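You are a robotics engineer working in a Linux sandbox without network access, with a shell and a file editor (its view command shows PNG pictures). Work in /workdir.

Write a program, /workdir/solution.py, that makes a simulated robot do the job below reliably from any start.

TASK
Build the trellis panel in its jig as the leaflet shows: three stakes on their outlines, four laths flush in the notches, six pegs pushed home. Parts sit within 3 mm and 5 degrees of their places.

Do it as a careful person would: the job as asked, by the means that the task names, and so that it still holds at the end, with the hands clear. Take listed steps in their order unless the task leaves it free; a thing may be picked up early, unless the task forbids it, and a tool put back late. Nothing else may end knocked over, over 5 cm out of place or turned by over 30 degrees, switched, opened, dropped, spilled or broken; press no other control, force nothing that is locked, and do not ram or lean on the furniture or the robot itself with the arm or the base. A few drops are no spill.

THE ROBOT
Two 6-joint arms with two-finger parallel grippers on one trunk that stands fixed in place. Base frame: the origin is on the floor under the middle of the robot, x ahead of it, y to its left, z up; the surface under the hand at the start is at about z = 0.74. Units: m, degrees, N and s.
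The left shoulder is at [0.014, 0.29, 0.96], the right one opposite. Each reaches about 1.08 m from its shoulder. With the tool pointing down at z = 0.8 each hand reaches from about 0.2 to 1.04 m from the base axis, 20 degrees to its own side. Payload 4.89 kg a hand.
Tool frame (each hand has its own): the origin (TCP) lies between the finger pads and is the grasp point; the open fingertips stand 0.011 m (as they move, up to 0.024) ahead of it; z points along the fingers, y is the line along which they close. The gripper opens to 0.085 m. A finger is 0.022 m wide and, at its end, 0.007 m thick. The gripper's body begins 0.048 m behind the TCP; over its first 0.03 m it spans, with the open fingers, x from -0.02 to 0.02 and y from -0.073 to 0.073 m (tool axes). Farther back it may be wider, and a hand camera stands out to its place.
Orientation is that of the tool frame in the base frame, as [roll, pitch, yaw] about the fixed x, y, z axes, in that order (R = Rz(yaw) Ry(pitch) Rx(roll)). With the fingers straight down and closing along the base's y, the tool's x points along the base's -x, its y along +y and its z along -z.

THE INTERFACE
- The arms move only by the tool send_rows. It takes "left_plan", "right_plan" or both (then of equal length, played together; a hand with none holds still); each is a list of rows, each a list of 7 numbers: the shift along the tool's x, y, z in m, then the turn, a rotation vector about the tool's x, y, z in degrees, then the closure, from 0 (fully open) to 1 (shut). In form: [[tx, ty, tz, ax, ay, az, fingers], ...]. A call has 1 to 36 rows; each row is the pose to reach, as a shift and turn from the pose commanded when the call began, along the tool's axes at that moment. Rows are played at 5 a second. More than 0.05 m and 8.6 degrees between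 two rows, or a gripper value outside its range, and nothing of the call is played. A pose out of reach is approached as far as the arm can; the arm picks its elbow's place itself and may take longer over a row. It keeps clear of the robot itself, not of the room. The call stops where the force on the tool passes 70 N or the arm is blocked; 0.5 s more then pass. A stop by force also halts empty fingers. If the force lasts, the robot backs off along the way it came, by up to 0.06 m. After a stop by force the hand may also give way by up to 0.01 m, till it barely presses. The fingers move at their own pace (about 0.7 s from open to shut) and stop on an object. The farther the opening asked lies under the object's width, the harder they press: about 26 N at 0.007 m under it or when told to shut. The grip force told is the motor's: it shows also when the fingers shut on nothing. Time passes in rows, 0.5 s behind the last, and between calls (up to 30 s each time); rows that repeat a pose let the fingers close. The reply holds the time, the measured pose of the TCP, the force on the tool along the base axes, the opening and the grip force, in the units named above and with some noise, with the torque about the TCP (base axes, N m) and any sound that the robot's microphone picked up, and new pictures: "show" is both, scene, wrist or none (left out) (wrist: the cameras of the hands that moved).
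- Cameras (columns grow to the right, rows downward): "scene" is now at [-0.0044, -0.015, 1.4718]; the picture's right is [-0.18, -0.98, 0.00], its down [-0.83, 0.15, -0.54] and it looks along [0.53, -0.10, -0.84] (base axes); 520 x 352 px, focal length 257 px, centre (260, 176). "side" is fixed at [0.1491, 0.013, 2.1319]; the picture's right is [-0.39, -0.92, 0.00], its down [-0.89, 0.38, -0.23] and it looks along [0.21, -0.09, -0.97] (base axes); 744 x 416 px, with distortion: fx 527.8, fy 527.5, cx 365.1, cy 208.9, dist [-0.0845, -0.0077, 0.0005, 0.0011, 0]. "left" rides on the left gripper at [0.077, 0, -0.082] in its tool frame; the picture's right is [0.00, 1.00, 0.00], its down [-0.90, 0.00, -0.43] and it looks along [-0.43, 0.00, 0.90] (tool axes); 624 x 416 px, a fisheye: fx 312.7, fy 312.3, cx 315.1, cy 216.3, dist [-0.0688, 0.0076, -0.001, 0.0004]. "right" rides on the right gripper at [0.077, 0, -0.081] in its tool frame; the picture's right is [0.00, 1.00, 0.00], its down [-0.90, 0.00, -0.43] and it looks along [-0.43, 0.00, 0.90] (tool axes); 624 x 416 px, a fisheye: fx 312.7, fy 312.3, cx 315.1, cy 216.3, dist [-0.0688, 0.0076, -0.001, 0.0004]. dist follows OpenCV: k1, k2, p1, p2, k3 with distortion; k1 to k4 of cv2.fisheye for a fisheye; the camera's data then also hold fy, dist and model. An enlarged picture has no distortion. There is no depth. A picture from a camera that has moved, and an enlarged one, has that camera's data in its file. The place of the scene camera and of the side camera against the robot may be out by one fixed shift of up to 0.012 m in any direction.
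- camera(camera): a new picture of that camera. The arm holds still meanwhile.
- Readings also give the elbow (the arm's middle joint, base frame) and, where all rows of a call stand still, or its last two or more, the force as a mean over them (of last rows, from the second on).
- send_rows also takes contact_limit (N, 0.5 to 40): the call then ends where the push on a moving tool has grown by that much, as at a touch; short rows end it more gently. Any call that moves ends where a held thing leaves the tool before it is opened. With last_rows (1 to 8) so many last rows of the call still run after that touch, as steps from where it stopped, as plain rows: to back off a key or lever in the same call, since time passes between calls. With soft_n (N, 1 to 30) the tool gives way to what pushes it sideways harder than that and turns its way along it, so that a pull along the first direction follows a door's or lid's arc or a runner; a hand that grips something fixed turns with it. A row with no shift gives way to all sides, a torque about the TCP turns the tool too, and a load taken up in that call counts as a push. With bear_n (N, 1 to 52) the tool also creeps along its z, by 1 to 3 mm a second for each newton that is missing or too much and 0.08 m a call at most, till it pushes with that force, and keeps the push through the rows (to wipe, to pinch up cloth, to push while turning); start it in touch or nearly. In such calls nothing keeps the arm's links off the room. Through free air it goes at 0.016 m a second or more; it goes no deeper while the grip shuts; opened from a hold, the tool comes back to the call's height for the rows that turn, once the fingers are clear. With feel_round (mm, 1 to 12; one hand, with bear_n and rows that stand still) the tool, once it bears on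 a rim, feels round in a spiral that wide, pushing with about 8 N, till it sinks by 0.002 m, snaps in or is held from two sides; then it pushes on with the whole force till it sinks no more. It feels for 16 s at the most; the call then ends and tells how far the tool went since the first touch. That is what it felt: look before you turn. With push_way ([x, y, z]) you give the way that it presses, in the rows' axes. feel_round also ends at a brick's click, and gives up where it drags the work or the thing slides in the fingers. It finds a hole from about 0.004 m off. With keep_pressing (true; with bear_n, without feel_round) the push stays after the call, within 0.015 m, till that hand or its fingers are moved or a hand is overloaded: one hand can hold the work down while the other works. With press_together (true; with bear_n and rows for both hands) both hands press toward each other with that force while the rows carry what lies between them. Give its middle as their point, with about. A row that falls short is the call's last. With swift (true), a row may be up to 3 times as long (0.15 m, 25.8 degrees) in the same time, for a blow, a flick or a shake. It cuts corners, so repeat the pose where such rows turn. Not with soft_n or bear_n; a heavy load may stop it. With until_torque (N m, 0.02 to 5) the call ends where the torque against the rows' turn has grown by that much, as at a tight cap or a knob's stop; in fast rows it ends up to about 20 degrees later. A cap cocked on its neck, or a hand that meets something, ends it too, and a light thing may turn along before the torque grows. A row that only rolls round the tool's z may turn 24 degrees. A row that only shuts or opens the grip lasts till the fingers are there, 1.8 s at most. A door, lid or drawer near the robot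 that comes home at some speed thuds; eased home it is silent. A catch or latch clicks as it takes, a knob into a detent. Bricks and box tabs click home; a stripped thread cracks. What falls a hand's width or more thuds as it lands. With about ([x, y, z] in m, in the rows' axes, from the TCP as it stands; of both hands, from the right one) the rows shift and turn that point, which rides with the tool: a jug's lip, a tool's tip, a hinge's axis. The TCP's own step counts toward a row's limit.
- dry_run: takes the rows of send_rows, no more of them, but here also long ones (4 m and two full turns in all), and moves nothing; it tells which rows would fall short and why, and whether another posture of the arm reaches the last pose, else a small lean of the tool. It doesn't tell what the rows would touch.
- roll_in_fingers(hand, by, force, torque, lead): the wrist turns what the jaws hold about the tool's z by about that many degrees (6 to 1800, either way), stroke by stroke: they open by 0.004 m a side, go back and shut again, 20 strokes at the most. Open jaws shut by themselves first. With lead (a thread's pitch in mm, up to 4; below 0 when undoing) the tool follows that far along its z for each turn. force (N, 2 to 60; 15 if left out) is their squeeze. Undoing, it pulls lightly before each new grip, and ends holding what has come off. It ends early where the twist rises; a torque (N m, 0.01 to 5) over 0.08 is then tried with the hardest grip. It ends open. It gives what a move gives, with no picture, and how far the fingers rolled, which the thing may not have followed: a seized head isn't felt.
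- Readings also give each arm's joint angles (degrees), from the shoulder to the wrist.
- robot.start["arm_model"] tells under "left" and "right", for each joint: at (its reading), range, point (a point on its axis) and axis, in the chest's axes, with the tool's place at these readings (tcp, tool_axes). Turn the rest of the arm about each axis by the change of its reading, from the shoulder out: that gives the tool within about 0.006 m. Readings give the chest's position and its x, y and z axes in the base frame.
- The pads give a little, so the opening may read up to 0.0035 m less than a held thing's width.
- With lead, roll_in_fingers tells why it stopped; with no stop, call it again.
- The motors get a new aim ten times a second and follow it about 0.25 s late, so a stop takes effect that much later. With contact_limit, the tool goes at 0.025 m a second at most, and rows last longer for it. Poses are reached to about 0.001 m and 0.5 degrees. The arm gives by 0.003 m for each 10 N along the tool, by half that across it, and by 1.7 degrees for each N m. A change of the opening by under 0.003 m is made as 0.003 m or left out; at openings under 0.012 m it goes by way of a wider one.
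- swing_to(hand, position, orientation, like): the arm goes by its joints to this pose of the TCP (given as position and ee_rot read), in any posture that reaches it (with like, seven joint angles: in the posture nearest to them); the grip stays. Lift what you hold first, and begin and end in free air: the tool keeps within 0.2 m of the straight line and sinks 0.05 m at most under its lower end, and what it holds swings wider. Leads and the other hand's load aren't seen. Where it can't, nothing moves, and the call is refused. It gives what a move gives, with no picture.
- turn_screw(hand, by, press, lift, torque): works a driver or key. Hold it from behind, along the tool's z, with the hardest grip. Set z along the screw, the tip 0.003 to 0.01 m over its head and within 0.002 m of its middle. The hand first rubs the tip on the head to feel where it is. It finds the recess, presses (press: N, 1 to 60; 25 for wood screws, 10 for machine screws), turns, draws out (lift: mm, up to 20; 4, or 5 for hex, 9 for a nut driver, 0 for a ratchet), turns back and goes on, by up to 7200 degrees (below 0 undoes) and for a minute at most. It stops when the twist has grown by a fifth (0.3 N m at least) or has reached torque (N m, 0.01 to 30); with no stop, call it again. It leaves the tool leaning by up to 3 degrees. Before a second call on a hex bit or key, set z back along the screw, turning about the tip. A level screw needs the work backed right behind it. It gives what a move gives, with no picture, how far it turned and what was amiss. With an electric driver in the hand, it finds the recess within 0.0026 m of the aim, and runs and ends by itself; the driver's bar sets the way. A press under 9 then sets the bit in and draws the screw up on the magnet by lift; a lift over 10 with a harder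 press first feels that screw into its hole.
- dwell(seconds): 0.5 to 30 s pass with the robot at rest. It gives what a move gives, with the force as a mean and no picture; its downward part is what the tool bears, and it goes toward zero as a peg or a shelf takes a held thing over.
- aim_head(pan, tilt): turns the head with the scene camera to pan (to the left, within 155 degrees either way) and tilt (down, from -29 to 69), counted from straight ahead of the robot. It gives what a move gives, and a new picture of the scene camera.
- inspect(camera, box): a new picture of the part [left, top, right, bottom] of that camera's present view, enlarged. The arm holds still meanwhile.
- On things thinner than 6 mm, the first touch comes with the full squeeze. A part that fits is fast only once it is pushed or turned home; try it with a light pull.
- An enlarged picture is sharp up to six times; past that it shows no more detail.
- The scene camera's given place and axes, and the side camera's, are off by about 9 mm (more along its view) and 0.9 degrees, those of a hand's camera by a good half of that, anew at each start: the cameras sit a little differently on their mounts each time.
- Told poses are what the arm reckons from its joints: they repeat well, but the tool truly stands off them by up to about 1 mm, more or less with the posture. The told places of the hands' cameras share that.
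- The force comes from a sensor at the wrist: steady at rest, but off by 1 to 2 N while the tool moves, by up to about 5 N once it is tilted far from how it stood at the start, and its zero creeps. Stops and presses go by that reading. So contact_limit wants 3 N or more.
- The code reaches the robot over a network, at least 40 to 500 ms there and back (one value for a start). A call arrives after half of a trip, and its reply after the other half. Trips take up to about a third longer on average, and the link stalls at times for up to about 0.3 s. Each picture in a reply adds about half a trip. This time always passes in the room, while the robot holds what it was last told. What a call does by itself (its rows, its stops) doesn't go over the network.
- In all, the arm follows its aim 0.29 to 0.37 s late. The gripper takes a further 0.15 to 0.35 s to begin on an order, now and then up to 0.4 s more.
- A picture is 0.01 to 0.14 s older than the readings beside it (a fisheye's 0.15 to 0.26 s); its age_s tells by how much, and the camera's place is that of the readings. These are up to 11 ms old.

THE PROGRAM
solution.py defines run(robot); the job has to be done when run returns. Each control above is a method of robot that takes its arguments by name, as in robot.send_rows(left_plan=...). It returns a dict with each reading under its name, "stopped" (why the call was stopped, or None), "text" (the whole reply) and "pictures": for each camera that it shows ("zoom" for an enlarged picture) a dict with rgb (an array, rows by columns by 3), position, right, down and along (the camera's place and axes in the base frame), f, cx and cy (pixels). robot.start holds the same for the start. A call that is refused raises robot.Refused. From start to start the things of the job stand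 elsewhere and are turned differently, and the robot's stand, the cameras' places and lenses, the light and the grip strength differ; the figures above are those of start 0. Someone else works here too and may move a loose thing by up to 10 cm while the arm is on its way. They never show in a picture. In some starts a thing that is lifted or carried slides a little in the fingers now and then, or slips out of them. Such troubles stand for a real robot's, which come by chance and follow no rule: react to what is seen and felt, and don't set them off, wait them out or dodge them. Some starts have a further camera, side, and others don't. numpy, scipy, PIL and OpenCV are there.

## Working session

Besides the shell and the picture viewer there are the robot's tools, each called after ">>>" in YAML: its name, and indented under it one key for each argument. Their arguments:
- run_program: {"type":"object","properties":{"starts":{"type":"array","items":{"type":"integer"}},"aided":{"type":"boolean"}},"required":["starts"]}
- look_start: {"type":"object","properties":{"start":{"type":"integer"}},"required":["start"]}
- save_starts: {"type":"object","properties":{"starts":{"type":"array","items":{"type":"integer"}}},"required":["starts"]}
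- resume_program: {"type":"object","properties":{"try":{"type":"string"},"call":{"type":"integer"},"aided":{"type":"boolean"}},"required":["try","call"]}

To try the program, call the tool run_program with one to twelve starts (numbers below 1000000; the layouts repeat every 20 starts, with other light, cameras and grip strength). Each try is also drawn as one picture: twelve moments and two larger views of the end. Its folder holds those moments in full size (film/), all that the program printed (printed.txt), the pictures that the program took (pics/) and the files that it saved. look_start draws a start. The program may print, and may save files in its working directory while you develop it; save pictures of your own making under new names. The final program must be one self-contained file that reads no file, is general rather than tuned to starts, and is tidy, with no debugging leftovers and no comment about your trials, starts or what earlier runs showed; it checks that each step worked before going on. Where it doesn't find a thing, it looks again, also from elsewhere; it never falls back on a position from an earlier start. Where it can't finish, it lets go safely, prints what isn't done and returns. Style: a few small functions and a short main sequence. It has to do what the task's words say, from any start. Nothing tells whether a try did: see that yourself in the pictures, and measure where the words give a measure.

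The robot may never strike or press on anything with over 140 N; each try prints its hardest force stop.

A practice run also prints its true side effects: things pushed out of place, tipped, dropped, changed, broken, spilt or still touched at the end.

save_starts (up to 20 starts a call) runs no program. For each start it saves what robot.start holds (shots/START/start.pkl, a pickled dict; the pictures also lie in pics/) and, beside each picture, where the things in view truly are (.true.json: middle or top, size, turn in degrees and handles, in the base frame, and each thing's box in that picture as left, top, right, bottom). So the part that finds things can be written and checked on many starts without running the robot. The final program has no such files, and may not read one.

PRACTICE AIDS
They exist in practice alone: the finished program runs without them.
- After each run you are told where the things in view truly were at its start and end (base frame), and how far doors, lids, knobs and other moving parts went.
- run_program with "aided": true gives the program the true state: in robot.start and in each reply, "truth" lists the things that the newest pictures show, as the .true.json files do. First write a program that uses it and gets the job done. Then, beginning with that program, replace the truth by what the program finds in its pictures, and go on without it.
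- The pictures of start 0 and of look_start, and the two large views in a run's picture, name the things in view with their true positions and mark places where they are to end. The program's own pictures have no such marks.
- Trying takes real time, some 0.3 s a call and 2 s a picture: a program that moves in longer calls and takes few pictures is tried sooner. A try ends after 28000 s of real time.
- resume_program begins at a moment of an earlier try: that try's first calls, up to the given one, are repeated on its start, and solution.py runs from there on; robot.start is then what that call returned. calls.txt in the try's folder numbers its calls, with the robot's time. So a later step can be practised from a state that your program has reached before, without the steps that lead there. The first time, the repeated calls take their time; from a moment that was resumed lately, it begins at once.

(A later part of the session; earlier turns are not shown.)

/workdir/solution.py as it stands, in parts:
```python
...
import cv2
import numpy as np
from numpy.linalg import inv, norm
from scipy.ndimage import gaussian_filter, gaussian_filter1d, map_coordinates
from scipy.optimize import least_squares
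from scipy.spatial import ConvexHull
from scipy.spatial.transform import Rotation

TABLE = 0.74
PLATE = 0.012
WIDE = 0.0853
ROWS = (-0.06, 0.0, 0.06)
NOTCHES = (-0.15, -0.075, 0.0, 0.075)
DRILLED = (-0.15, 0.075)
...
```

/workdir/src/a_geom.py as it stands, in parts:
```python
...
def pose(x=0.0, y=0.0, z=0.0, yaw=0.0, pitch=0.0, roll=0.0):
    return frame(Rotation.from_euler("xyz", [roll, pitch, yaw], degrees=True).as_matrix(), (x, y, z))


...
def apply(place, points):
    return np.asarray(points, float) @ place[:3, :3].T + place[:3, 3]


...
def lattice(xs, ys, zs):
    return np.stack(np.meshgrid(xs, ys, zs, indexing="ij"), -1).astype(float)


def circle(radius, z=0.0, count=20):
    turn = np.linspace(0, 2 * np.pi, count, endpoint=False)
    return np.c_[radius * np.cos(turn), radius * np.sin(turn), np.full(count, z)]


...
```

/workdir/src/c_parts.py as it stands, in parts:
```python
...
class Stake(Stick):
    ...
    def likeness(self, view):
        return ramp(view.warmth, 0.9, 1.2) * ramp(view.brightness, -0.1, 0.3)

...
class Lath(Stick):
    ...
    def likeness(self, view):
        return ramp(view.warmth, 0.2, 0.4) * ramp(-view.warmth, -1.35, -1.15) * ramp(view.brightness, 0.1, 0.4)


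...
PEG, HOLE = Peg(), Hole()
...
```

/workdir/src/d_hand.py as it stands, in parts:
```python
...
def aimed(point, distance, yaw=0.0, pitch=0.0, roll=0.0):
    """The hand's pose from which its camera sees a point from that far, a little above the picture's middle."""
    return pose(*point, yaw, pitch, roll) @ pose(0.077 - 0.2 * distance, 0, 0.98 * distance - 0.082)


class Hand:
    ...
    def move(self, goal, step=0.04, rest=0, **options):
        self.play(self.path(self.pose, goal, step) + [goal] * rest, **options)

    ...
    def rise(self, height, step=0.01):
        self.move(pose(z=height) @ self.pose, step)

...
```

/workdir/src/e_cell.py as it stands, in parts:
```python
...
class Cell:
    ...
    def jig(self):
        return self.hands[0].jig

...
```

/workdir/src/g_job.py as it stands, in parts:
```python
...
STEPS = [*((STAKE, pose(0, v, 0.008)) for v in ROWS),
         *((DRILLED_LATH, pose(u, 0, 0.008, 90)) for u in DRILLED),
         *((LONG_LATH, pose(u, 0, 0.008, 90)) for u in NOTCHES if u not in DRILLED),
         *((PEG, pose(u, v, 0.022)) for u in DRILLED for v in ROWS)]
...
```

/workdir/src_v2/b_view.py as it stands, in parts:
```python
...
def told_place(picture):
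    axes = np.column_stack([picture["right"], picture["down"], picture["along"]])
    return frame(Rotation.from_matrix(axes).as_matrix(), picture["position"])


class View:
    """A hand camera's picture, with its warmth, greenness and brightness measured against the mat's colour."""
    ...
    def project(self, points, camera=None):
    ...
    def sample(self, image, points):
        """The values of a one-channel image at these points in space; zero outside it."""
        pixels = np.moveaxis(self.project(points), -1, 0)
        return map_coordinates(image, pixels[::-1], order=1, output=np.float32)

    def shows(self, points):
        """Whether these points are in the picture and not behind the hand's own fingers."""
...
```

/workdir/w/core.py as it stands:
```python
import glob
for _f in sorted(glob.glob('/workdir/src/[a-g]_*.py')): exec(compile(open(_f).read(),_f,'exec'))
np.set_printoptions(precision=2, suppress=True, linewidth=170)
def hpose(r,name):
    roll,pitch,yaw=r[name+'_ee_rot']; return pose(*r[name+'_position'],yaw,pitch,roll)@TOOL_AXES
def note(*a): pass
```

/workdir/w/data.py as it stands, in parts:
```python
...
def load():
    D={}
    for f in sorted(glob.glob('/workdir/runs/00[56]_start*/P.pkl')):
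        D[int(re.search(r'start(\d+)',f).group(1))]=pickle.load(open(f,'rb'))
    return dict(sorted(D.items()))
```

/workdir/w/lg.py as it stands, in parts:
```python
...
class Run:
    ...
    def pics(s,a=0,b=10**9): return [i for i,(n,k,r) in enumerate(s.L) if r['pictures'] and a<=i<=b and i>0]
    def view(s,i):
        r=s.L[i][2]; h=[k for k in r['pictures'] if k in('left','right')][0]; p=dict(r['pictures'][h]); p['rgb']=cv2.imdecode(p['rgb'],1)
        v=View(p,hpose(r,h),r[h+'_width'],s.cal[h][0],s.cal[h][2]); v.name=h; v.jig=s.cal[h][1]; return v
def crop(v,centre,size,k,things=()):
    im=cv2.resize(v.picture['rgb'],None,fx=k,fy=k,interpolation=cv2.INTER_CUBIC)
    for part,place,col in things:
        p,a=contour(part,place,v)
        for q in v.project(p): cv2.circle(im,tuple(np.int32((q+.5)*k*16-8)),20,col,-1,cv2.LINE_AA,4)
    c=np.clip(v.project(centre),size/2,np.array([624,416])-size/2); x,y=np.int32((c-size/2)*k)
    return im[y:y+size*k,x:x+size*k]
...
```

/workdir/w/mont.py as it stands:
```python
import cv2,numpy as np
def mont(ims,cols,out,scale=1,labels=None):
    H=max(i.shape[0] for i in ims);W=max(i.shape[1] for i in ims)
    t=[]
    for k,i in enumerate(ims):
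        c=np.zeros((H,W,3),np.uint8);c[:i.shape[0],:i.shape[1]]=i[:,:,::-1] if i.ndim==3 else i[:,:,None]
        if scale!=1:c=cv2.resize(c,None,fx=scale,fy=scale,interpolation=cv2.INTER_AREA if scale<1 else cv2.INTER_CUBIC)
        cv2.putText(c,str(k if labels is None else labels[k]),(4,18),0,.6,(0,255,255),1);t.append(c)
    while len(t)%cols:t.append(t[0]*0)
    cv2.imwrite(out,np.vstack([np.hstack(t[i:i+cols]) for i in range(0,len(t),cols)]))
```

View /workdir/runs/013_start7/film.png

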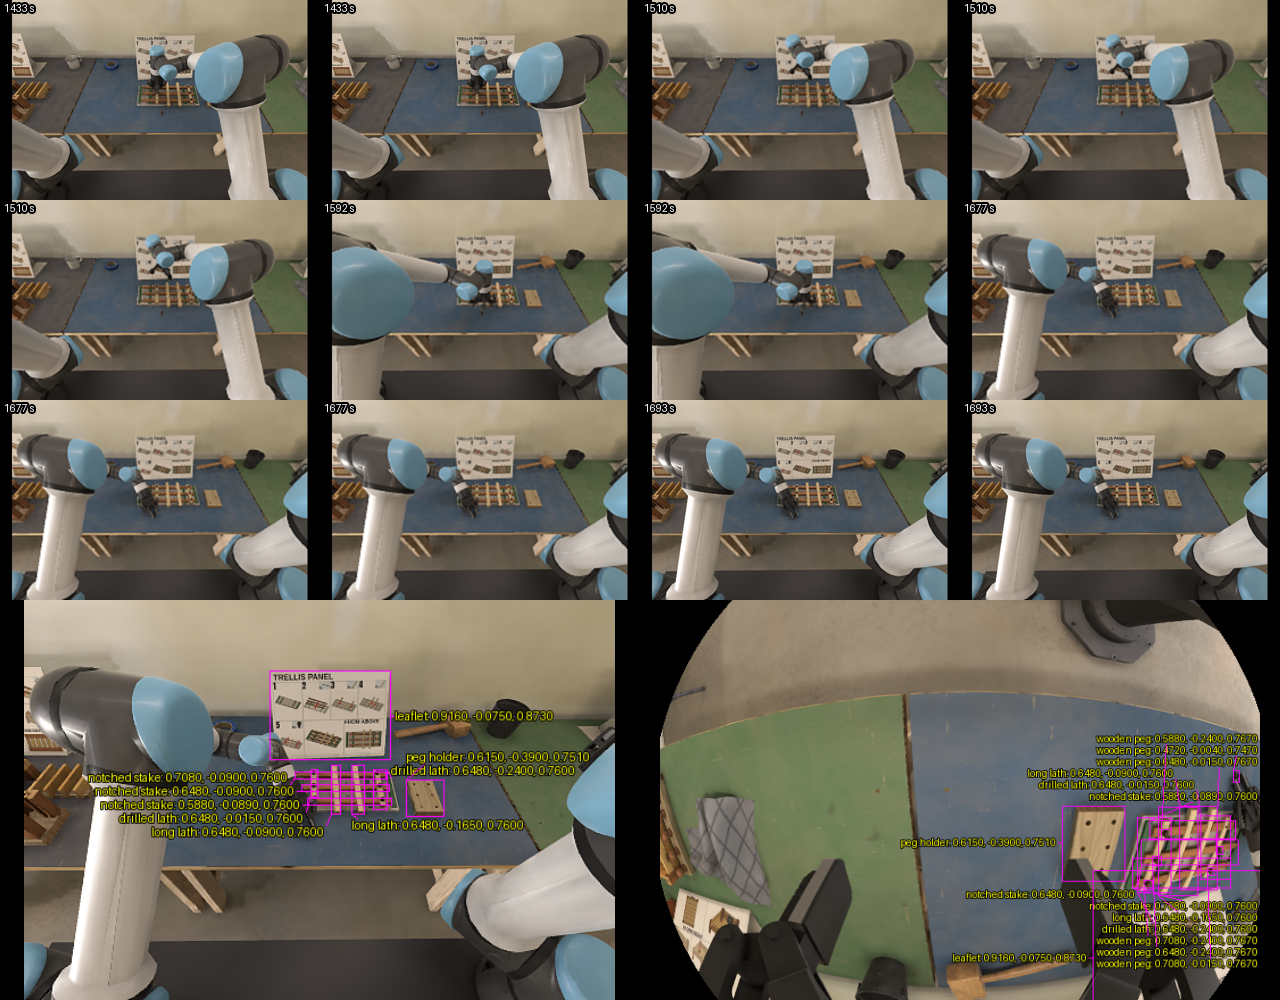

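```bash
cd /workdir; cat > x/e2.py <<'E'
def exp(cell):
    hand = cell.hands[0]
    hand.rise(0.1)
    robot = hand.robot
    robot.aim_head(pan=0, tilt=15)
    for k, yaw in enumerate((90, 0, -90)):
        hand.move(pose(0.55, 0.0, 1.2, yaw), rest=2)
        p = robot.camera(camera='scene')['pictures']['scene']
        ray = (apply(hand.pose, (0, 0, 0.15)) - p['position']) @ np.column_stack([p['right'], p['down'], p['along']])
        u, v = ray[:2] / ray[2] * p['f'] + (p['cx'], p['cy'])
        robot.inspect(camera='scene', box=[int(u - 70), int(v - 90), int(u + 70), int(v + 90)])
E
python mkres.py 012_start7 87 x/e2.py 011_start7
```

```text
(no output)
```

>>> resume_program:
  try: "012_start7"
  call: 736

```text
start 7: the program crashed; ended at 1689 s after 11 calls; force stops 0; side effects: none; picture: runs/014_start7/film.png
truly, at the start (base frame, m): notched stake middle [0.421, -0.132, 0.748], turned -93.0 degrees; notched stake middle [0.49, -0.058, 0.748], turned -90.0 degrees; notched stake middle [0.773, -0.338, 0.748], turned 89.0 degrees; drilled lath middle [0.637, 0.428, 0.748], turned -46.0 degrees; long lath middle [0.645, 0.164, 0.748], turned 5.0 degrees; long lath middle [0.628, 0.276, 0.748], turned -13.0 degrees; drilled lath middle [0.605, 0.21, 0.748], turned 180.0 degrees; wooden peg middle [0.451, -0.498, 0.754], turned -158.0 degrees; wooden peg middle [0.556, -0.046, 0.754], turned 136.0 degrees; wooden peg middle [0.557, -0.156, 0.754], turned 15.0 degrees; wooden peg middle [0.504, -0.374, 0.754], turned 121.0 degrees; wooden peg middle [0.501, -0.307, 0.754], turned -90.0 degrees; wooden peg middle [0.46, -0.372, 0.754], turned -92.0 degrees; peg holder middle [0.615, -0.39, 0.751], turned -90.0 degrees; leaflet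 middle [0.916, -0.075, 0.873], turned -86.0 degrees; masking tape middle [0.97, 0.36, 0.752], turned -90.0 degrees
truly, at the end (base frame, m): notched stake middle [0.648, -0.09, 0.76], turned -90.0 degrees; notched stake middle [0.708, -0.09, 0.76], turned -90.0 degrees; notched stake middle [0.588, -0.09, 0.76], turned -90.0 degrees; drilled lath middle [0.648, -0.015, 0.76], turned 0.0 degrees; long lath middle [0.648, -0.165, 0.76], turned 0.0 degrees; long lath middle [0.648, -0.09, 0.76], turned 0.0 degrees; drilled lath middle [0.648, -0.24, 0.76], turned -180.0 degrees; wooden peg middle [0.648, -0.015, 0.767], turned -159.0 degrees; wooden peg middle [0.472, -0.004, 0.747], turned 121.0 degrees; wooden peg middle [0.708, -0.24, 0.767], turned 14.0 degrees; wooden peg middle [0.588, -0.24, 0.767], turned 120.0 degrees; wooden peg middle [0.648, -0.24, 0.767], turned -92.0 degrees; wooden peg middle [0.708, -0.015, 0.767], turned -94.0 degrees; peg holder middle [0.615, -0.39, 0.751], turned -90.0 degrees
Traceback (most recent call last):
  File "solution.py", line 1218, in run
    note('end', rec.log[-1][2]['clock'])
                ~~~~~~~~~~~~~~^^^^^^^^^
KeyError: 'clock'
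```

```bash
cd /workdir/w; python - <<'E'
from lg import *
R=Run('014_start7'); ims=[]
for n,kw,r in R.L:
    if 'left_position' in r: P=hpose(r,'left')
    if n=='inspect':
        p=dict(list(r['pictures'].values())[0]); p['rgb']=cv2.imdecode(p['rgb'],1); print(p['rgb'].shape)
        v=View(p,np.eye(4),0.02,told_place(p),[90]*3); im=p['rgb'].copy()
        s=len(ims)!=1
        for z in np.arange(0,0.3,0.02):
            for x in np.arange(-0.1,0.101,0.02):
                q=v.project(apply(P,(x,0,z) if s else (0,x,z))); cv2.circle(im,tuple(np.int32(q)),2,(255,0,0) if abs(x)<1e-6 or abs(z-.1)<1e-6 or z==0 else (0,255,0),-1)
        ims.append(im)
mont(ims,3,'/tmp/a.png')
E
```

```text
(352, 520, 3)
(352, 520, 3)
(352, 520, 3)
```

View /tmp/a.png

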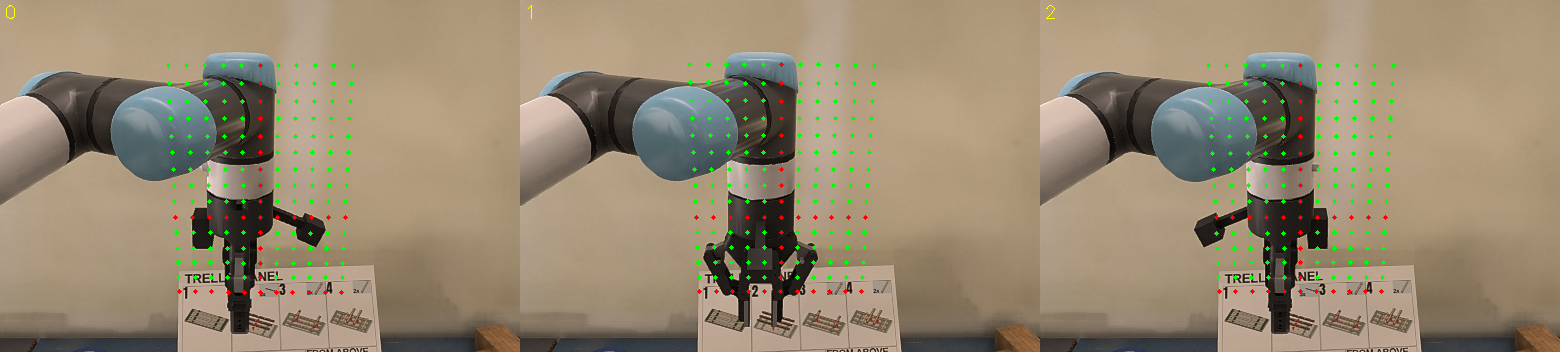

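```bash
cd /workdir/w; awk '$1>=516 && $1<=556' ../runs/012_start7/notes.txt | cut -c1-120; python - <<'E'
from lg import *
R=Run('012_start7')
c=np.array([.69,-.015,.77])
sel=[i for i in R.pics(0,556) if R.view(i).shows(c[None]).all() and abs(R.view(i).camera[2,3]-1.11)<.03 and norm(R.view(i).camera[:2,3]-(.64,-.09))<.06]
print(sel)
mont([crop(R.view(i),np.array([.65,-.06,.76]),200,2) for i in sel[-8:]],4,'/tmp/a.png',labels=sel[-8:])
E
```

```text
516 pressed 20 -10.02 0.1
539 examined peg [ 759.   -101.14  754.  ] [758.99 -99.5  746.67] 129.682 [-1.  0.  0.] 0.593
549 examined peg [551.97 -93.34 754.  ] [ 568.91 -109.1   765.64] 173.155 [-0.64  0.16  0.75] 0.2
552 plans (np.float64(0.9), 'right', -50, np.float64(1.0), np.float64(0.026)) True
556 hover 0.614
[3, 72, 93, 155, 174, 238, 259, 332, 351, 418, 520]
```

View /tmp/a.png

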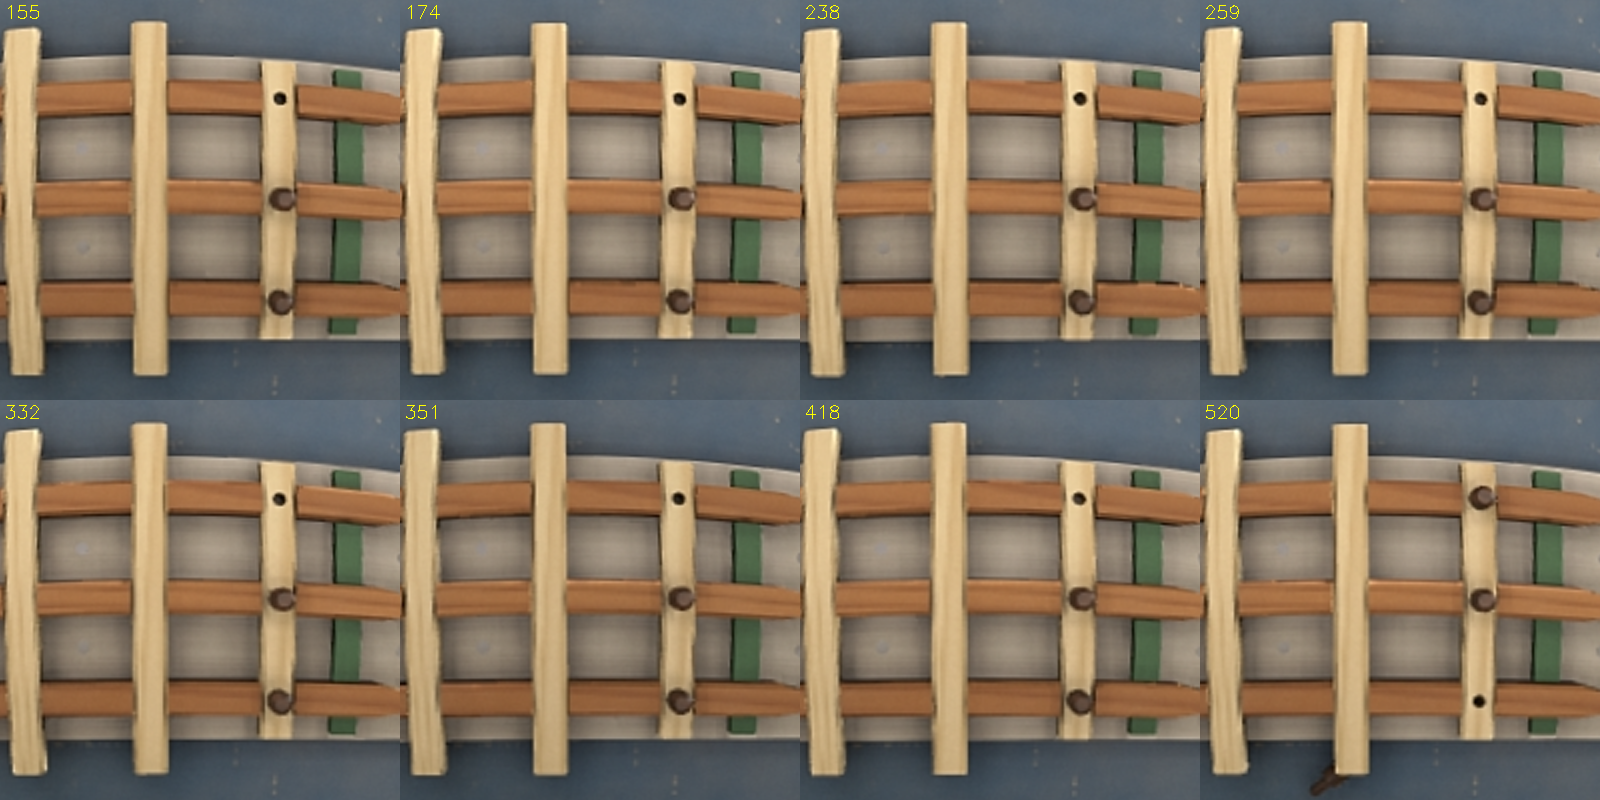

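```bash
cd /workdir/w; python - <<'E'
from lg import *
R=Run('012_start7')
for i in list(range(436,457))+list(range(507,518)):
    n,kw,r=R.L[i]; h='left' if 'left_plan' in kw else 'right'; print(i,h[0],len(kw[h+'_plan']),kw.get('contact_limit',''),np.round(np.array(r[h+'_position'])*1000,1),np.round(r[h+'_ee_rot']),r[h+'_width'],r[h+'_ft_force'],(r['stopped'] or '')[:18],r['clock'])
print([ (i,l) for i in range(418,520) for l in R.L[i][2]['text'].split('\n') if 'microphone' in l or 'thud' in l or 'click' in l])
sel=R.pics(419,519)
mont([R.view(i).picture['rgb'] for i in sel[-2:]],2,'/tmp/a.png',labels=sel[-2:])
E
ls ../runs/012_start7/film
```

```text
436 l 3  [489.5 139.9 781.1] [ 180.  -58. -179.] 0.0137 [-0.7, 1.5, -3.3]  2618.9
437 l 2  [489.3 139.8 819.1] [ 180.  -58. -179.] 0.0137 [-0.9, 1.9, -2.9]  2620.2
438 l 14  [571.9 -15.  829. ] [ 180.   33. -180.] 0.0137 [1.5, -0.2, 0.8]  2624.0
439 l 1  [571.9 -15.3 820.3] [ 180.   33. -180.] 0.0137 [1.4, -1.0, 1.3]  2625.2
440 l 2  [571.8 -15.3 820.3] [ 180.   33. -180.] 0.0137 [1.4, -0.8, 1.0]  2626.5
441 l 3  [569.6 -15.2 803.1] [179.  34. 179.] 0.0137 [1.6, -0.2, 1.2]  2628.3
442 l 3  [570.5 -16.  803.2] [179.  34. 180.] 0.0137 [1.6, -0.6, 1.2]  2629.8
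443 l 3  [569.2 -15.8 803.1] [179.  34. 180.] 0.0137 [1.5, -0.8, 1.0]  2631.4
444 l 3  [570.3 -15.2 804.1] [179.  34. 180.] 0.0137 [1.6, -0.8, 1.2]  2632.9
445 l 14 6 [569.9 -15.1 793.4] [179.  34. 179.] 0.0137 [1.0, -0.6, 2.1] stopped in row 11  2635.9
446 l 3  [569.9 -15.  793.4] [179.  34. 179.] 0.0216 [1.3, -0.3, 1.6]  2637.9
447 l 5  [569.7 -15.  833.2] [179.  34. 179.] 0.0216 [1.3, -0.6, 0.8]  2639.8
448 l 5  [587.3 -15.  833.8] [ 180.   -0. -180.] 0.0216 [-0.1, 0.9, -0.7]  2641.8
449 l 3  [587.4 -14.9 833.8] [ 180.   -0. -180.] 0.0 [0.1, 0.7, -0.6]  2644.0
450 l 3  [587.5 -15.  818.9] [ 180.    0. -180.] 0.0 [0.8, 0.1, -1.0]  2645.5
451 l 3  [588.6 -15.  819.4] [-180.   -0.  180.] 0.0 [0.1, 0.4, -0.6]  2647.1
452 l 3  [587.4 -15.9 819.3] [ 180.    0. -180.] 0.0 [0.8, -0.1, -0.6]  2648.6
453 l 3  [587.1 -14.8 819.1] [ 180.    0. -180.] 0.0 [0.7, 0.2, -0.7]  2650.2
454 l 17 20 [588.5 -15.5 803.7] [ 180.    0. -180.] 0.0 [0.5, -0.1, 1.2] stopped in row 17  2654.6
455 l 3  [588.  -14.6 827.8] [ 180.    0. -180.] 0.0 [0.5, 0.0, -1.2]  2656.2
456 l 5  [ 706.8 -165.5  820.6] [180.  -0. 180.] 0.0 [0.4, 0.5, -0.9]  2658.2
507 r 3  [ 588.6 -241.   819.1] [-180.    0. -180.] 0.0 [0.7, 0.4, -0.3]  2759.8
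508 r 3  [ 587.5 -239.8  819.3] [-180.    0. -180.] 0.0 [0.8, 0.6, -0.1]  2761.4
509 r 17 20 [ 587.9 -239.8  804.6] [-180.    0. -180.] 0.0 [0.8, 0.8, 0.6] stopped in row 17  2765.7
510 r 3  [ 587.4 -239.7  828.6] [-180.    0. -180.] 0.0 [0.3, 0.6, -1.5]  2767.2
511 r 7  [707.5 -15.1 835.4] [ 180.    0. -180.] 0.0 [0.4, -0.9, -0.9]  2769.8
512 r 3  [707.6 -14.9 819.2] [-180.    0.  180.] 0.0 [0.6, 0.4, -0.3]  2771.3
513 r 3  [707.7 -16.  819.4] [-180.    0.  180.] 0.0 [0.5, 0.5, -0.4]  2772.8
514 r 3  [707.6 -14.7 819.4] [-180.    0.  180.] 0.0 [1.3, 0.5, -0.6]  2774.4
515 r 3  [707.6 -14.8 819.4] [ 180.    0. -180.] 0.0 [0.9, 0.8, -1.0]  2775.9
516 r 17 20 [708.7 -15.4 794.3] [-180.    0. -180.] 0.0 [0.4, 0.6, 0.1]  2780.3
517 r 3  [709.4 -16.  819.5] [-180.    0. -180.] 0.0 [1.1, 0.6, -1.1]  2781.8
[]
00_0s.png
01_82s.png
02_149s.png
03_311s.png
04_484s.png
05_818s.png
06_1012s.png
07_1384s.png
08_1707s.png
09_2336s.png
10_2725s.png
11_3049s.png
```

View /tmp/a.png

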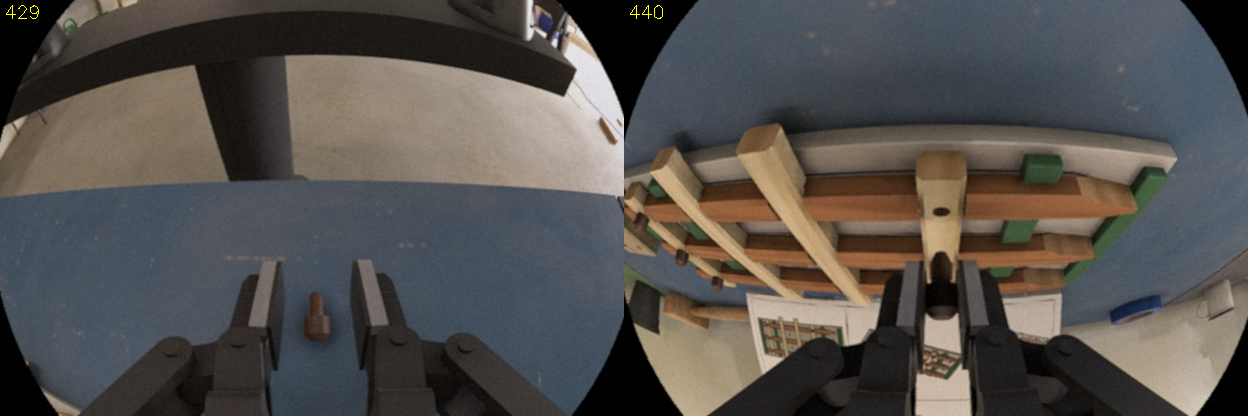

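```bash
cd /workdir/w; python - <<'E'
from lg import *
ims=[cv2.resize(cv2.imread('/workdir/runs/012_start7/film/'+f)[120:260,240:440,::-1],None,fx=4,fy=4,interpolation=cv2.INTER_CUBIC) for f in('09_2336s.png','10_2725s.png')]
mont(ims,2,'/tmp/a.png')
R=Run('012_start7')
print([(i,R.L[i][2]['clock']) for i in range(484,490)])
print([i for i in range(1,625) if R.L[i][2].get('stopped') and 'asked' not in R.L[i][2]['stopped']], set(k for n,kw,r in R.L for k in r))
E
```

```text
[(484, 2709.2), (485, 2713.8), (486, 2715.4), (487, 2716.6), (488, 2721.5), (489, 2725.3)]
[] {'left_ee_rot', 'stopped in row 17 (left hand)', 'right_ft_force', 'right_elbow', 'text', 'clock', 'left_grasp_force', 'stopped in row 15 (left hand)', 'right_mean force', 'left_joint angles', 'stopped in row 11 (left hand)', 'head pan, tilt', 'right_position', 'left_wrist_torque', 'stopped in row 7 (right hand)', 'right_ee_rot', 'left_mean force', 'left_position', 'chest position', 'arm_model', 'stopped in row 7 (left hand)', 'pictures', 'right_joint angles', "left joints allow a turn about the tool's z of", 'left_elbow', "right joints allow a turn about the tool's z of", 'stopped in row 17 (right hand)', 'stopped in row 10 (right hand)', 'left_ft_force', 'stopped', 'right_width', 'right_grasp_force', 'right_wrist_torque', 'chest axes', 'left_width'}
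```

View /tmp/a.png

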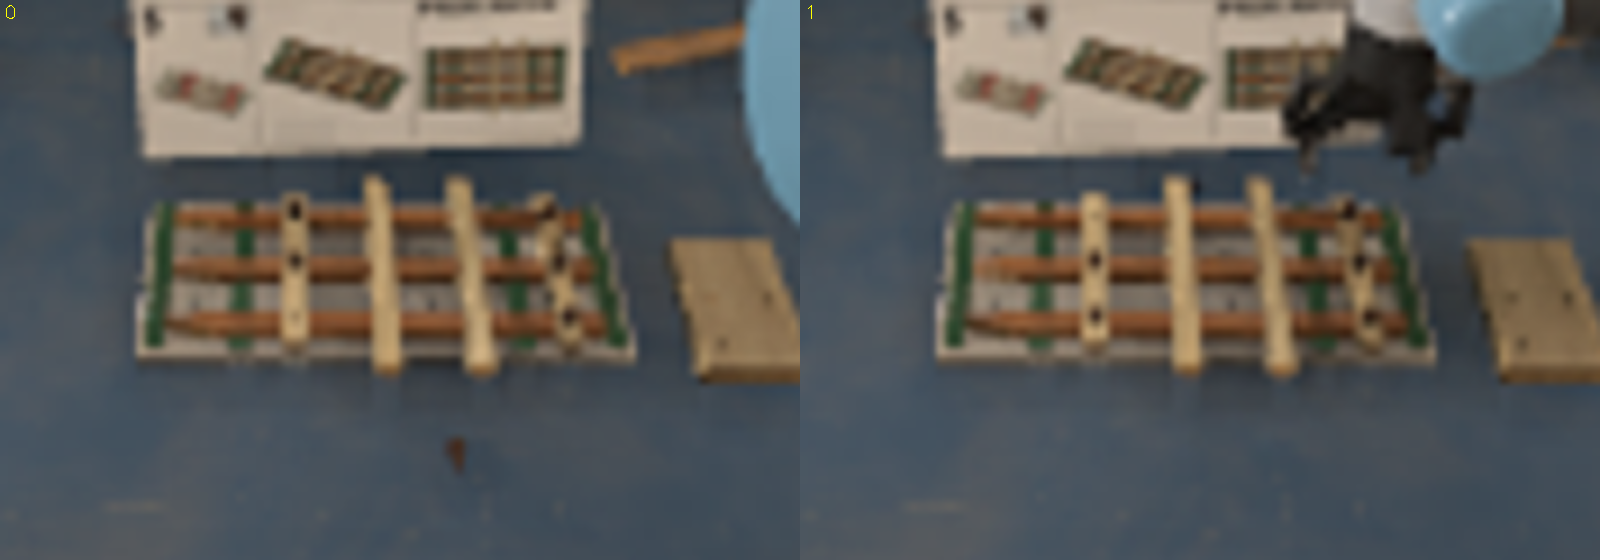

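```bash
cd /workdir; grep -l "no longer" runs/*/notes.txt runs/*/printed.txt; grep -h "hover" runs/*/notes.txt | awk '$3<0.7' | head; cd w; python - <<'E'
from lg import *
R=Run('012_start7')
for i in range(456,490):
    n,kw,r=R.L[i]; h='left' if 'left_plan' in kw else 'right'
    if 'contact_limit' in kw or len(kw[h+'_plan'])!=3 or R.L[i-1][1].get('contact_limit'): print(i,h[0],len(kw[h+'_plan']),kw.get('contact_limit',''),np.round(np.array(r[h+'_position'])*1000,1),np.round(r[h+'_ee_rot']),r[h+'_width'],r[h+'_ft_force'],(r['stopped'] or '')[:18],r['clock'])
E
```

```text
556 hover 0.614
456 l 5  [ 706.8 -165.5  820.6] [180.  -0. 180.] 0.0 [0.4, 0.5, -0.9]  2658.2
461 l 17 20 [ 707.2 -165.3  790.5] [180.   0. 180.] 0.0 [-4.0, 4.2, 17.2]  2668.7
462 l 3  [ 707.1 -165.5  815.5] [180.   0. 180.] 0.0 [-0.1, -0.2, -1.2]  2670.2
463 l 1  [ 707.  -165.3  819.1] [180.   0. 180.] 0.0 [0.2, 0.6, -1.5]  2671.5
469 l 17 20 [ 587.3 -165.2  790.8] [ 180.    0. -180.] 0.0 [0.7, 0.2, -0.1] stopped in row 17  2683.7
470 l 3  [ 588.  -165.3  815.6] [ 180.    0. -180.] 0.0 [0.1, 0.5, -1.5]  2685.2
471 l 1  [ 587.8 -165.5  819.4] [ 180.    0. -180.] 0.0 [-0.2, 0.1, -1.1]  2686.4
472 l 4  [708.1 -90.6 819.9] [-180.   -0. -180.] 0.0 [0.4, 0.5, -1.7]  2688.2
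477 l 17 20 [707.2 -90.1 790.4] [-180.   -0.  180.] 0.0 [-4.2, 3.5, 16.2]  2698.7
478 l 3  [707.1 -90.  815.8] [-180.   -0.  180.] 0.0 [0.4, 0.0, -1.5]  2700.3
479 l 1  [707.  -90.1 818.6] [-180.   -0.  180.] 0.0 [0.5, 0.3, -1.4]  2701.5
485 l 17 20 [587.4 -89.8 790.8] [ 180.   -0. -180.] 0.0 [0.6, 0.2, 0.4] stopped in row 17  2713.8
486 l 3  [587.2 -90.8 814.9] [ 180.   -0. -180.] 0.0 [0.1, 0.3, -1.2]  2715.4
487 l 1  [587.4 -90.8 819.8] [ 180.   -0. -180.] 0.0 [0.5, 0.4, -1.3]  2716.6
488 l 20  [ 421.4  620.2 1081. ] [-180.   -0.  180.] 0.0 [0.6, -0.3, -1.0]  2721.5
489 r 14  [ 707.  -240.5  832.9] [ 180.   -0. -180.] 0.0852 [1.2, 0.2, -0.6]  2725.3
```

```bash
cd /workdir; python - <<'E'
import pickle,numpy as np
L=pickle.load(open('runs/012_start7/log.pkl','rb'))
calls=[{k:v for k,v in L[i][1].items() if k!='show'} for i in range(419,490)]
open('solution.py','w').write(f'''
import numpy as np
CALLS={calls!r}
def run(robot):
    last=None
    for i,kw in enumerate(CALLS):
        r=robot.send_rows(**kw,show='scene' if i>15 and (i%2 or 'contact_limit' in kw) else 'none')
        if r.get('pictures'):
            P=sorted((round(t['centre'][0]*1000),round(t['centre'][1]*1000),round(t['centre'][2]*1000)) for t in r['truth'] if t['name']=='wooden peg' and t['centre'][0]>0.68 and t['centre'][1]>-0.2)
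            if P!=last: print(i+419,r['clock'],P)
            last=P
'''.replace('np.float64',''))
E
python -m py_compile solution.py; python -c "
import json,glob
print(json.load(open(glob.glob('/workdir/shots/0/pics/*.true.json')[0]))['things'][0])"
```

```text
{'name': 'notched stake', 'centre': [0.318, -0.296, 0.748], 'size': [0.36, 0.02, 0.016], 'yaw': -93.0, 'tilt': 0, 'foot_top_z': [0.74, 0.756], 'box': [386, 204, 513, 255]}
```

>>> resume_program:
  try: "012_start7"
  call: 1067
  aided: true

```text
start 7: the program ran to its end; ended at 2727 s after 71 calls; force stops 0; side effects: none; picture: runs/015_start7/film.png
truly, at the start (base frame, m): notched stake middle [0.421, -0.132, 0.748], turned -93.0 degrees; notched stake middle [0.49, -0.058, 0.748], turned -90.0 degrees; notched stake middle [0.773, -0.338, 0.748], turned 89.0 degrees; drilled lath middle [0.637, 0.428, 0.748], turned -46.0 degrees; long lath middle [0.645, 0.164, 0.748], turned 5.0 degrees; long lath middle [0.628, 0.276, 0.748], turned -13.0 degrees; drilled lath middle [0.605, 0.21, 0.748], turned 180.0 degrees; wooden peg middle [0.451, -0.498, 0.754], turned -158.0 degrees; wooden peg middle [0.556, -0.046, 0.754], turned 136.0 degrees; wooden peg middle [0.557, -0.156, 0.754], turned 15.0 degrees; wooden peg middle [0.504, -0.374, 0.754], turned 121.0 degrees; wooden peg middle [0.501, -0.307, 0.754], turned -90.0 degrees; wooden peg middle [0.46, -0.372, 0.754], turned -92.0 degrees; peg holder middle [0.615, -0.39, 0.751], turned -90.0 degrees; leaflet middle [0.916, -0.075, 0.873], turned -86.0 degrees; masking tape middle [0.97, 0.36, 0.752], turned -90.0 degrees
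truly, at the end (base frame, m): notched stake middle [0.648, -0.09, 0.76], turned -90.0 degrees; notched stake middle [0.708, -0.09, 0.76], turned -90.0 degrees; notched stake middle [0.588, -0.09, 0.76], turned -90.0 degrees; drilled lath middle [0.647, -0.015, 0.76], turned 0.0 degrees; long lath middle [0.648, -0.165, 0.76], turned 0.0 degrees; long lath middle [0.648, -0.09, 0.76], turned 0.0 degrees; drilled lath middle [0.648, -0.24, 0.76], turned -180.0 degrees; wooden peg middle [0.648, -0.015, 0.767], turned -159.0 degrees; wooden peg middle [0.587, -0.015, 0.767], turned 135.0 degrees; wooden peg middle [0.708, -0.24, 0.767], turned 14.0 degrees; wooden peg middle [0.588, -0.24, 0.767], turned 120.0 degrees; wooden peg middle [0.648, -0.24, 0.767], turned -92.0 degrees; wooden peg middle [0.707, -0.015, 0.767], turned -94.0 degrees; peg holder middle [0.615, -0.39, 0.751], turned -90.0 degrees; leaflet middle [0.916, -0.075, 0.873], turned -86.0 degrees; grooved post middle [0.458, 0.785, 0.811], turned 0.0 degrees
436 2615.8 [(708, -15, 767)]
445 2633.2 [(707, -15, 767)]
454 2652.4 [(708, -15, 767)]
456 2656.3 [(707, -15, 767)]
```

```bash
cd /workdir; cat > solution.py <<'E'
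def run(robot):
    r = robot.dwell(seconds=0.5)
    r = robot.camera(camera='scene')
    print([t['centre'] for t in r['truth'] if t['name'] == 'wooden peg'])
E
```

```text
(no output)
```

>>> resume_program:
  try: "012_start7"
  call: 1119
  aided: true

```text
start 7: the program ran to its end; ended at 2687 s after 2 calls; force stops 0; side effects: none; picture: runs/016_start7/film.png
truly, at the start (base frame, m): notched stake middle [0.421, -0.132, 0.748], turned -93.0 degrees; notched stake middle [0.49, -0.058, 0.748], turned -90.0 degrees; notched stake middle [0.773, -0.338, 0.748], turned 89.0 degrees; drilled lath middle [0.637, 0.428, 0.748], turned -46.0 degrees; long lath middle [0.645, 0.164, 0.748], turned 5.0 degrees; long lath middle [0.628, 0.276, 0.748], turned -13.0 degrees; drilled lath middle [0.605, 0.21, 0.748], turned 180.0 degrees; wooden peg middle [0.451, -0.498, 0.754], turned -158.0 degrees; wooden peg middle [0.556, -0.046, 0.754], turned 136.0 degrees; wooden peg middle [0.557, -0.156, 0.754], turned 15.0 degrees; wooden peg middle [0.504, -0.374, 0.754], turned 121.0 degrees; wooden peg middle [0.501, -0.307, 0.754], turned -90.0 degrees; wooden peg middle [0.46, -0.372, 0.754], turned -92.0 degrees; peg holder middle [0.615, -0.39, 0.751], turned -90.0 degrees; leaflet middle [0.916, -0.075, 0.873], turned -86.0 degrees; masking tape middle [0.97, 0.36, 0.752], turned -90.0 degrees
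truly, at the end (base frame, m): notched stake middle [0.648, -0.09, 0.76], turned -90.0 degrees; notched stake middle [0.708, -0.089, 0.76], turned -90.0 degrees; notched stake middle [0.588, -0.09, 0.76], turned -90.0 degrees; drilled lath middle [0.649, -0.015, 0.76], turned 0.0 degrees; long lath middle [0.648, -0.165, 0.76], turned 0.0 degrees; long lath middle [0.648, -0.09, 0.76], turned 0.0 degrees; drilled lath middle [0.647, -0.24, 0.76], turned -180.0 degrees; wooden peg middle [0.649, -0.015, 0.767], turned -165.0 degrees; wooden peg middle [0.588, -0.015, 0.767], turned 134.0 degrees; wooden peg middle [0.707, -0.239, 0.767], turned 14.0 degrees; wooden peg middle [0.588, -0.24, 0.767], turned 127.0 degrees; wooden peg middle [0.647, -0.24, 0.767], turned -90.0 degrees; wooden peg middle [0.764, -0.105, 0.747], turned -141.0 degrees; peg holder middle [0.615, -0.39, 0.751], turned -90.0 degrees; leaflet middle [0.916, -0.075, 0.873], turned -86.0 degrees
[[0.649, -0.015, 0.767], [0.588, -0.015, 0.767], [0.707, -0.239, 0.767], [0.588, -0.24, 0.767], [0.647, -0.24, 0.767], [0.764, -0.105, 0.747]]
```

```bash
cd /workdir/w; cat > t8.py <<'E'
from lg import *
import sys
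def score(part,view,place):
    top=lattice(np.linspace(-1,1,40)*(part.extent[0]-0.003),np.linspace(-1,1,5)*(part.extent[1]-0.003),[part.extent[2]-0.002])[:,:,0]
    v=view.sample(part.likeness(view),apply(place,top))
    return min(g.mean() for g in np.array_split(v,8 if part is not PEG else 1))
for run in sys.argv[1:]:
    R=Run(run); j=R.cal['left'][1]; goal=aimed(j[:3,3],0.38,0,10)
    sel=[i for i in R.pics() if any(norm(hpose(R.L[i][2],h)[:3,3]-goal[:3,3])<0.03 and h in R.L[i][2]['pictures'] for h in('left','right'))]
    for i in (sel[-7],sel[-1]):
        v=R.view(i); print(run,i,np.array([score(p,v,v.jig@s) for p,s in STEPS[5:]]))
E
python t8.py 011_start0 011_start1 011_start5 011_start7 011_start11 011_start18 012_start7
```

```text
011_start0 345 [1.   0.21 0.17 0.13 0.1  0.36 0.36 0.33]
011_start0 583 [1.   1.   1.   1.   0.99 1.   1.   0.39]
011_start1 840 [1.   1.   1.   0.99 0.99 1.   1.   0.38]
011_start1 972 [1.   1.   1.   1.   0.97 1.   0.98 0.41]
011_start5 416 [1.   0.2  0.15 0.12 0.11 0.33 0.33 0.3 ]
011_start5 655 [1.  1.  1.  1.  1.  1.  1.  0.3]
011_start7 979 [1.   1.   1.   1.   1.   1.   1.   0.47]
011_start7 1387 [1.   0.99 1.   1.   1.   1.   1.   0.47]
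011_start11 983 [1.   1.   1.   1.   1.   1.   1.   0.36]
011_start11 1489 [1.  1.  1.  1.  1.  1.  1.  0.4]
011_start18 366 [1.   0.2  0.2  0.2  0.16 0.3  0.33 0.32]
011_start18 606 [1.   1.   1.   0.95 0.9  0.99 0.99 0.31]
012_start7 238 [1.   1.   1.   1.   1.   1.   1.   0.47]
012_start7 573 [1.   1.   1.   1.   1.   0.43 1.   1.  ]
```

```bash
cd /workdir/w; cat >> t8.py <<'E'
for run,a,b in (('011_start1',640,684),('011_start1',737,800),('011_start7',651,692),('011_start11',600,652)):
    R=Run(run)
    for i in R.pics(a,b):
        v=R.view(i); P=np.array([(v.jig@s)[:3,3] for p,s in STEPS[5:]])
        if v.shows(P).all() and v.camera[2,3]>1.0: print(run,i,np.round((v.camera[:3,3]-v.jig[:3,3])*1000),np.array([score(p,v,v.jig@s) for p,s in STEPS[5:]]))
E
python t8.py
```

```text
011_start1 654 [-14.   2. 388.] [1.   1.   1.   0.97 0.93 0.99 0.99 0.38]
011_start1 666 [  46. -357.  378.] [0.99 0.95 0.9  0.96 0.95 0.86 0.76 0.09]
011_start1 668 [ 11. -15. 376.] [1.   1.   1.   0.91 0.93 1.   0.84 0.33]
011_start1 671 [-189.  360.  367.] [0.97 0.94 0.93 0.92 0.76 0.97 0.95 0.  ]
011_start1 737 [-13.   2. 386.] [1.   0.2  1.   1.   0.97 0.99 0.97 0.39]
011_start1 762 [-13.   1. 388.] [0.99 1.   1.   0.99 0.92 1.   0.99 0.38]
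011_start1 788 [-14.   4. 388.] [1.   0.99 1.   1.   0.99 1.   0.99 0.41]
011_start1 798 [ 10. -15. 376.] [1.   1.   1.   1.   1.   1.   0.93 0.32]
011_start7 652 [ -6.   4. 373.] [0.99 1.   1.   1.   1.   1.   1.   0.46]
011_start7 676 [-186.    4.  360.] [1.   1.   0.95 0.95 1.   0.98 0.98 0.23]
011_start7 678 [ 54.   3. 361.] [1.   1.   1.   0.99 1.   1.   1.   0.32]
011_start7 681 [-189.  360.  360.] [0.98 0.97 0.8  0.95 0.97 0.84 0.82 0.  ]
011_start11 632 [ 46.  -7. 367.] [1.   1.   1.   1.   1.   1.   1.   0.24]
011_start11 634 [-193.  354.  368.] [0.99 0.97 0.94 0.95 1.   0.99 0.99 0.32]
```

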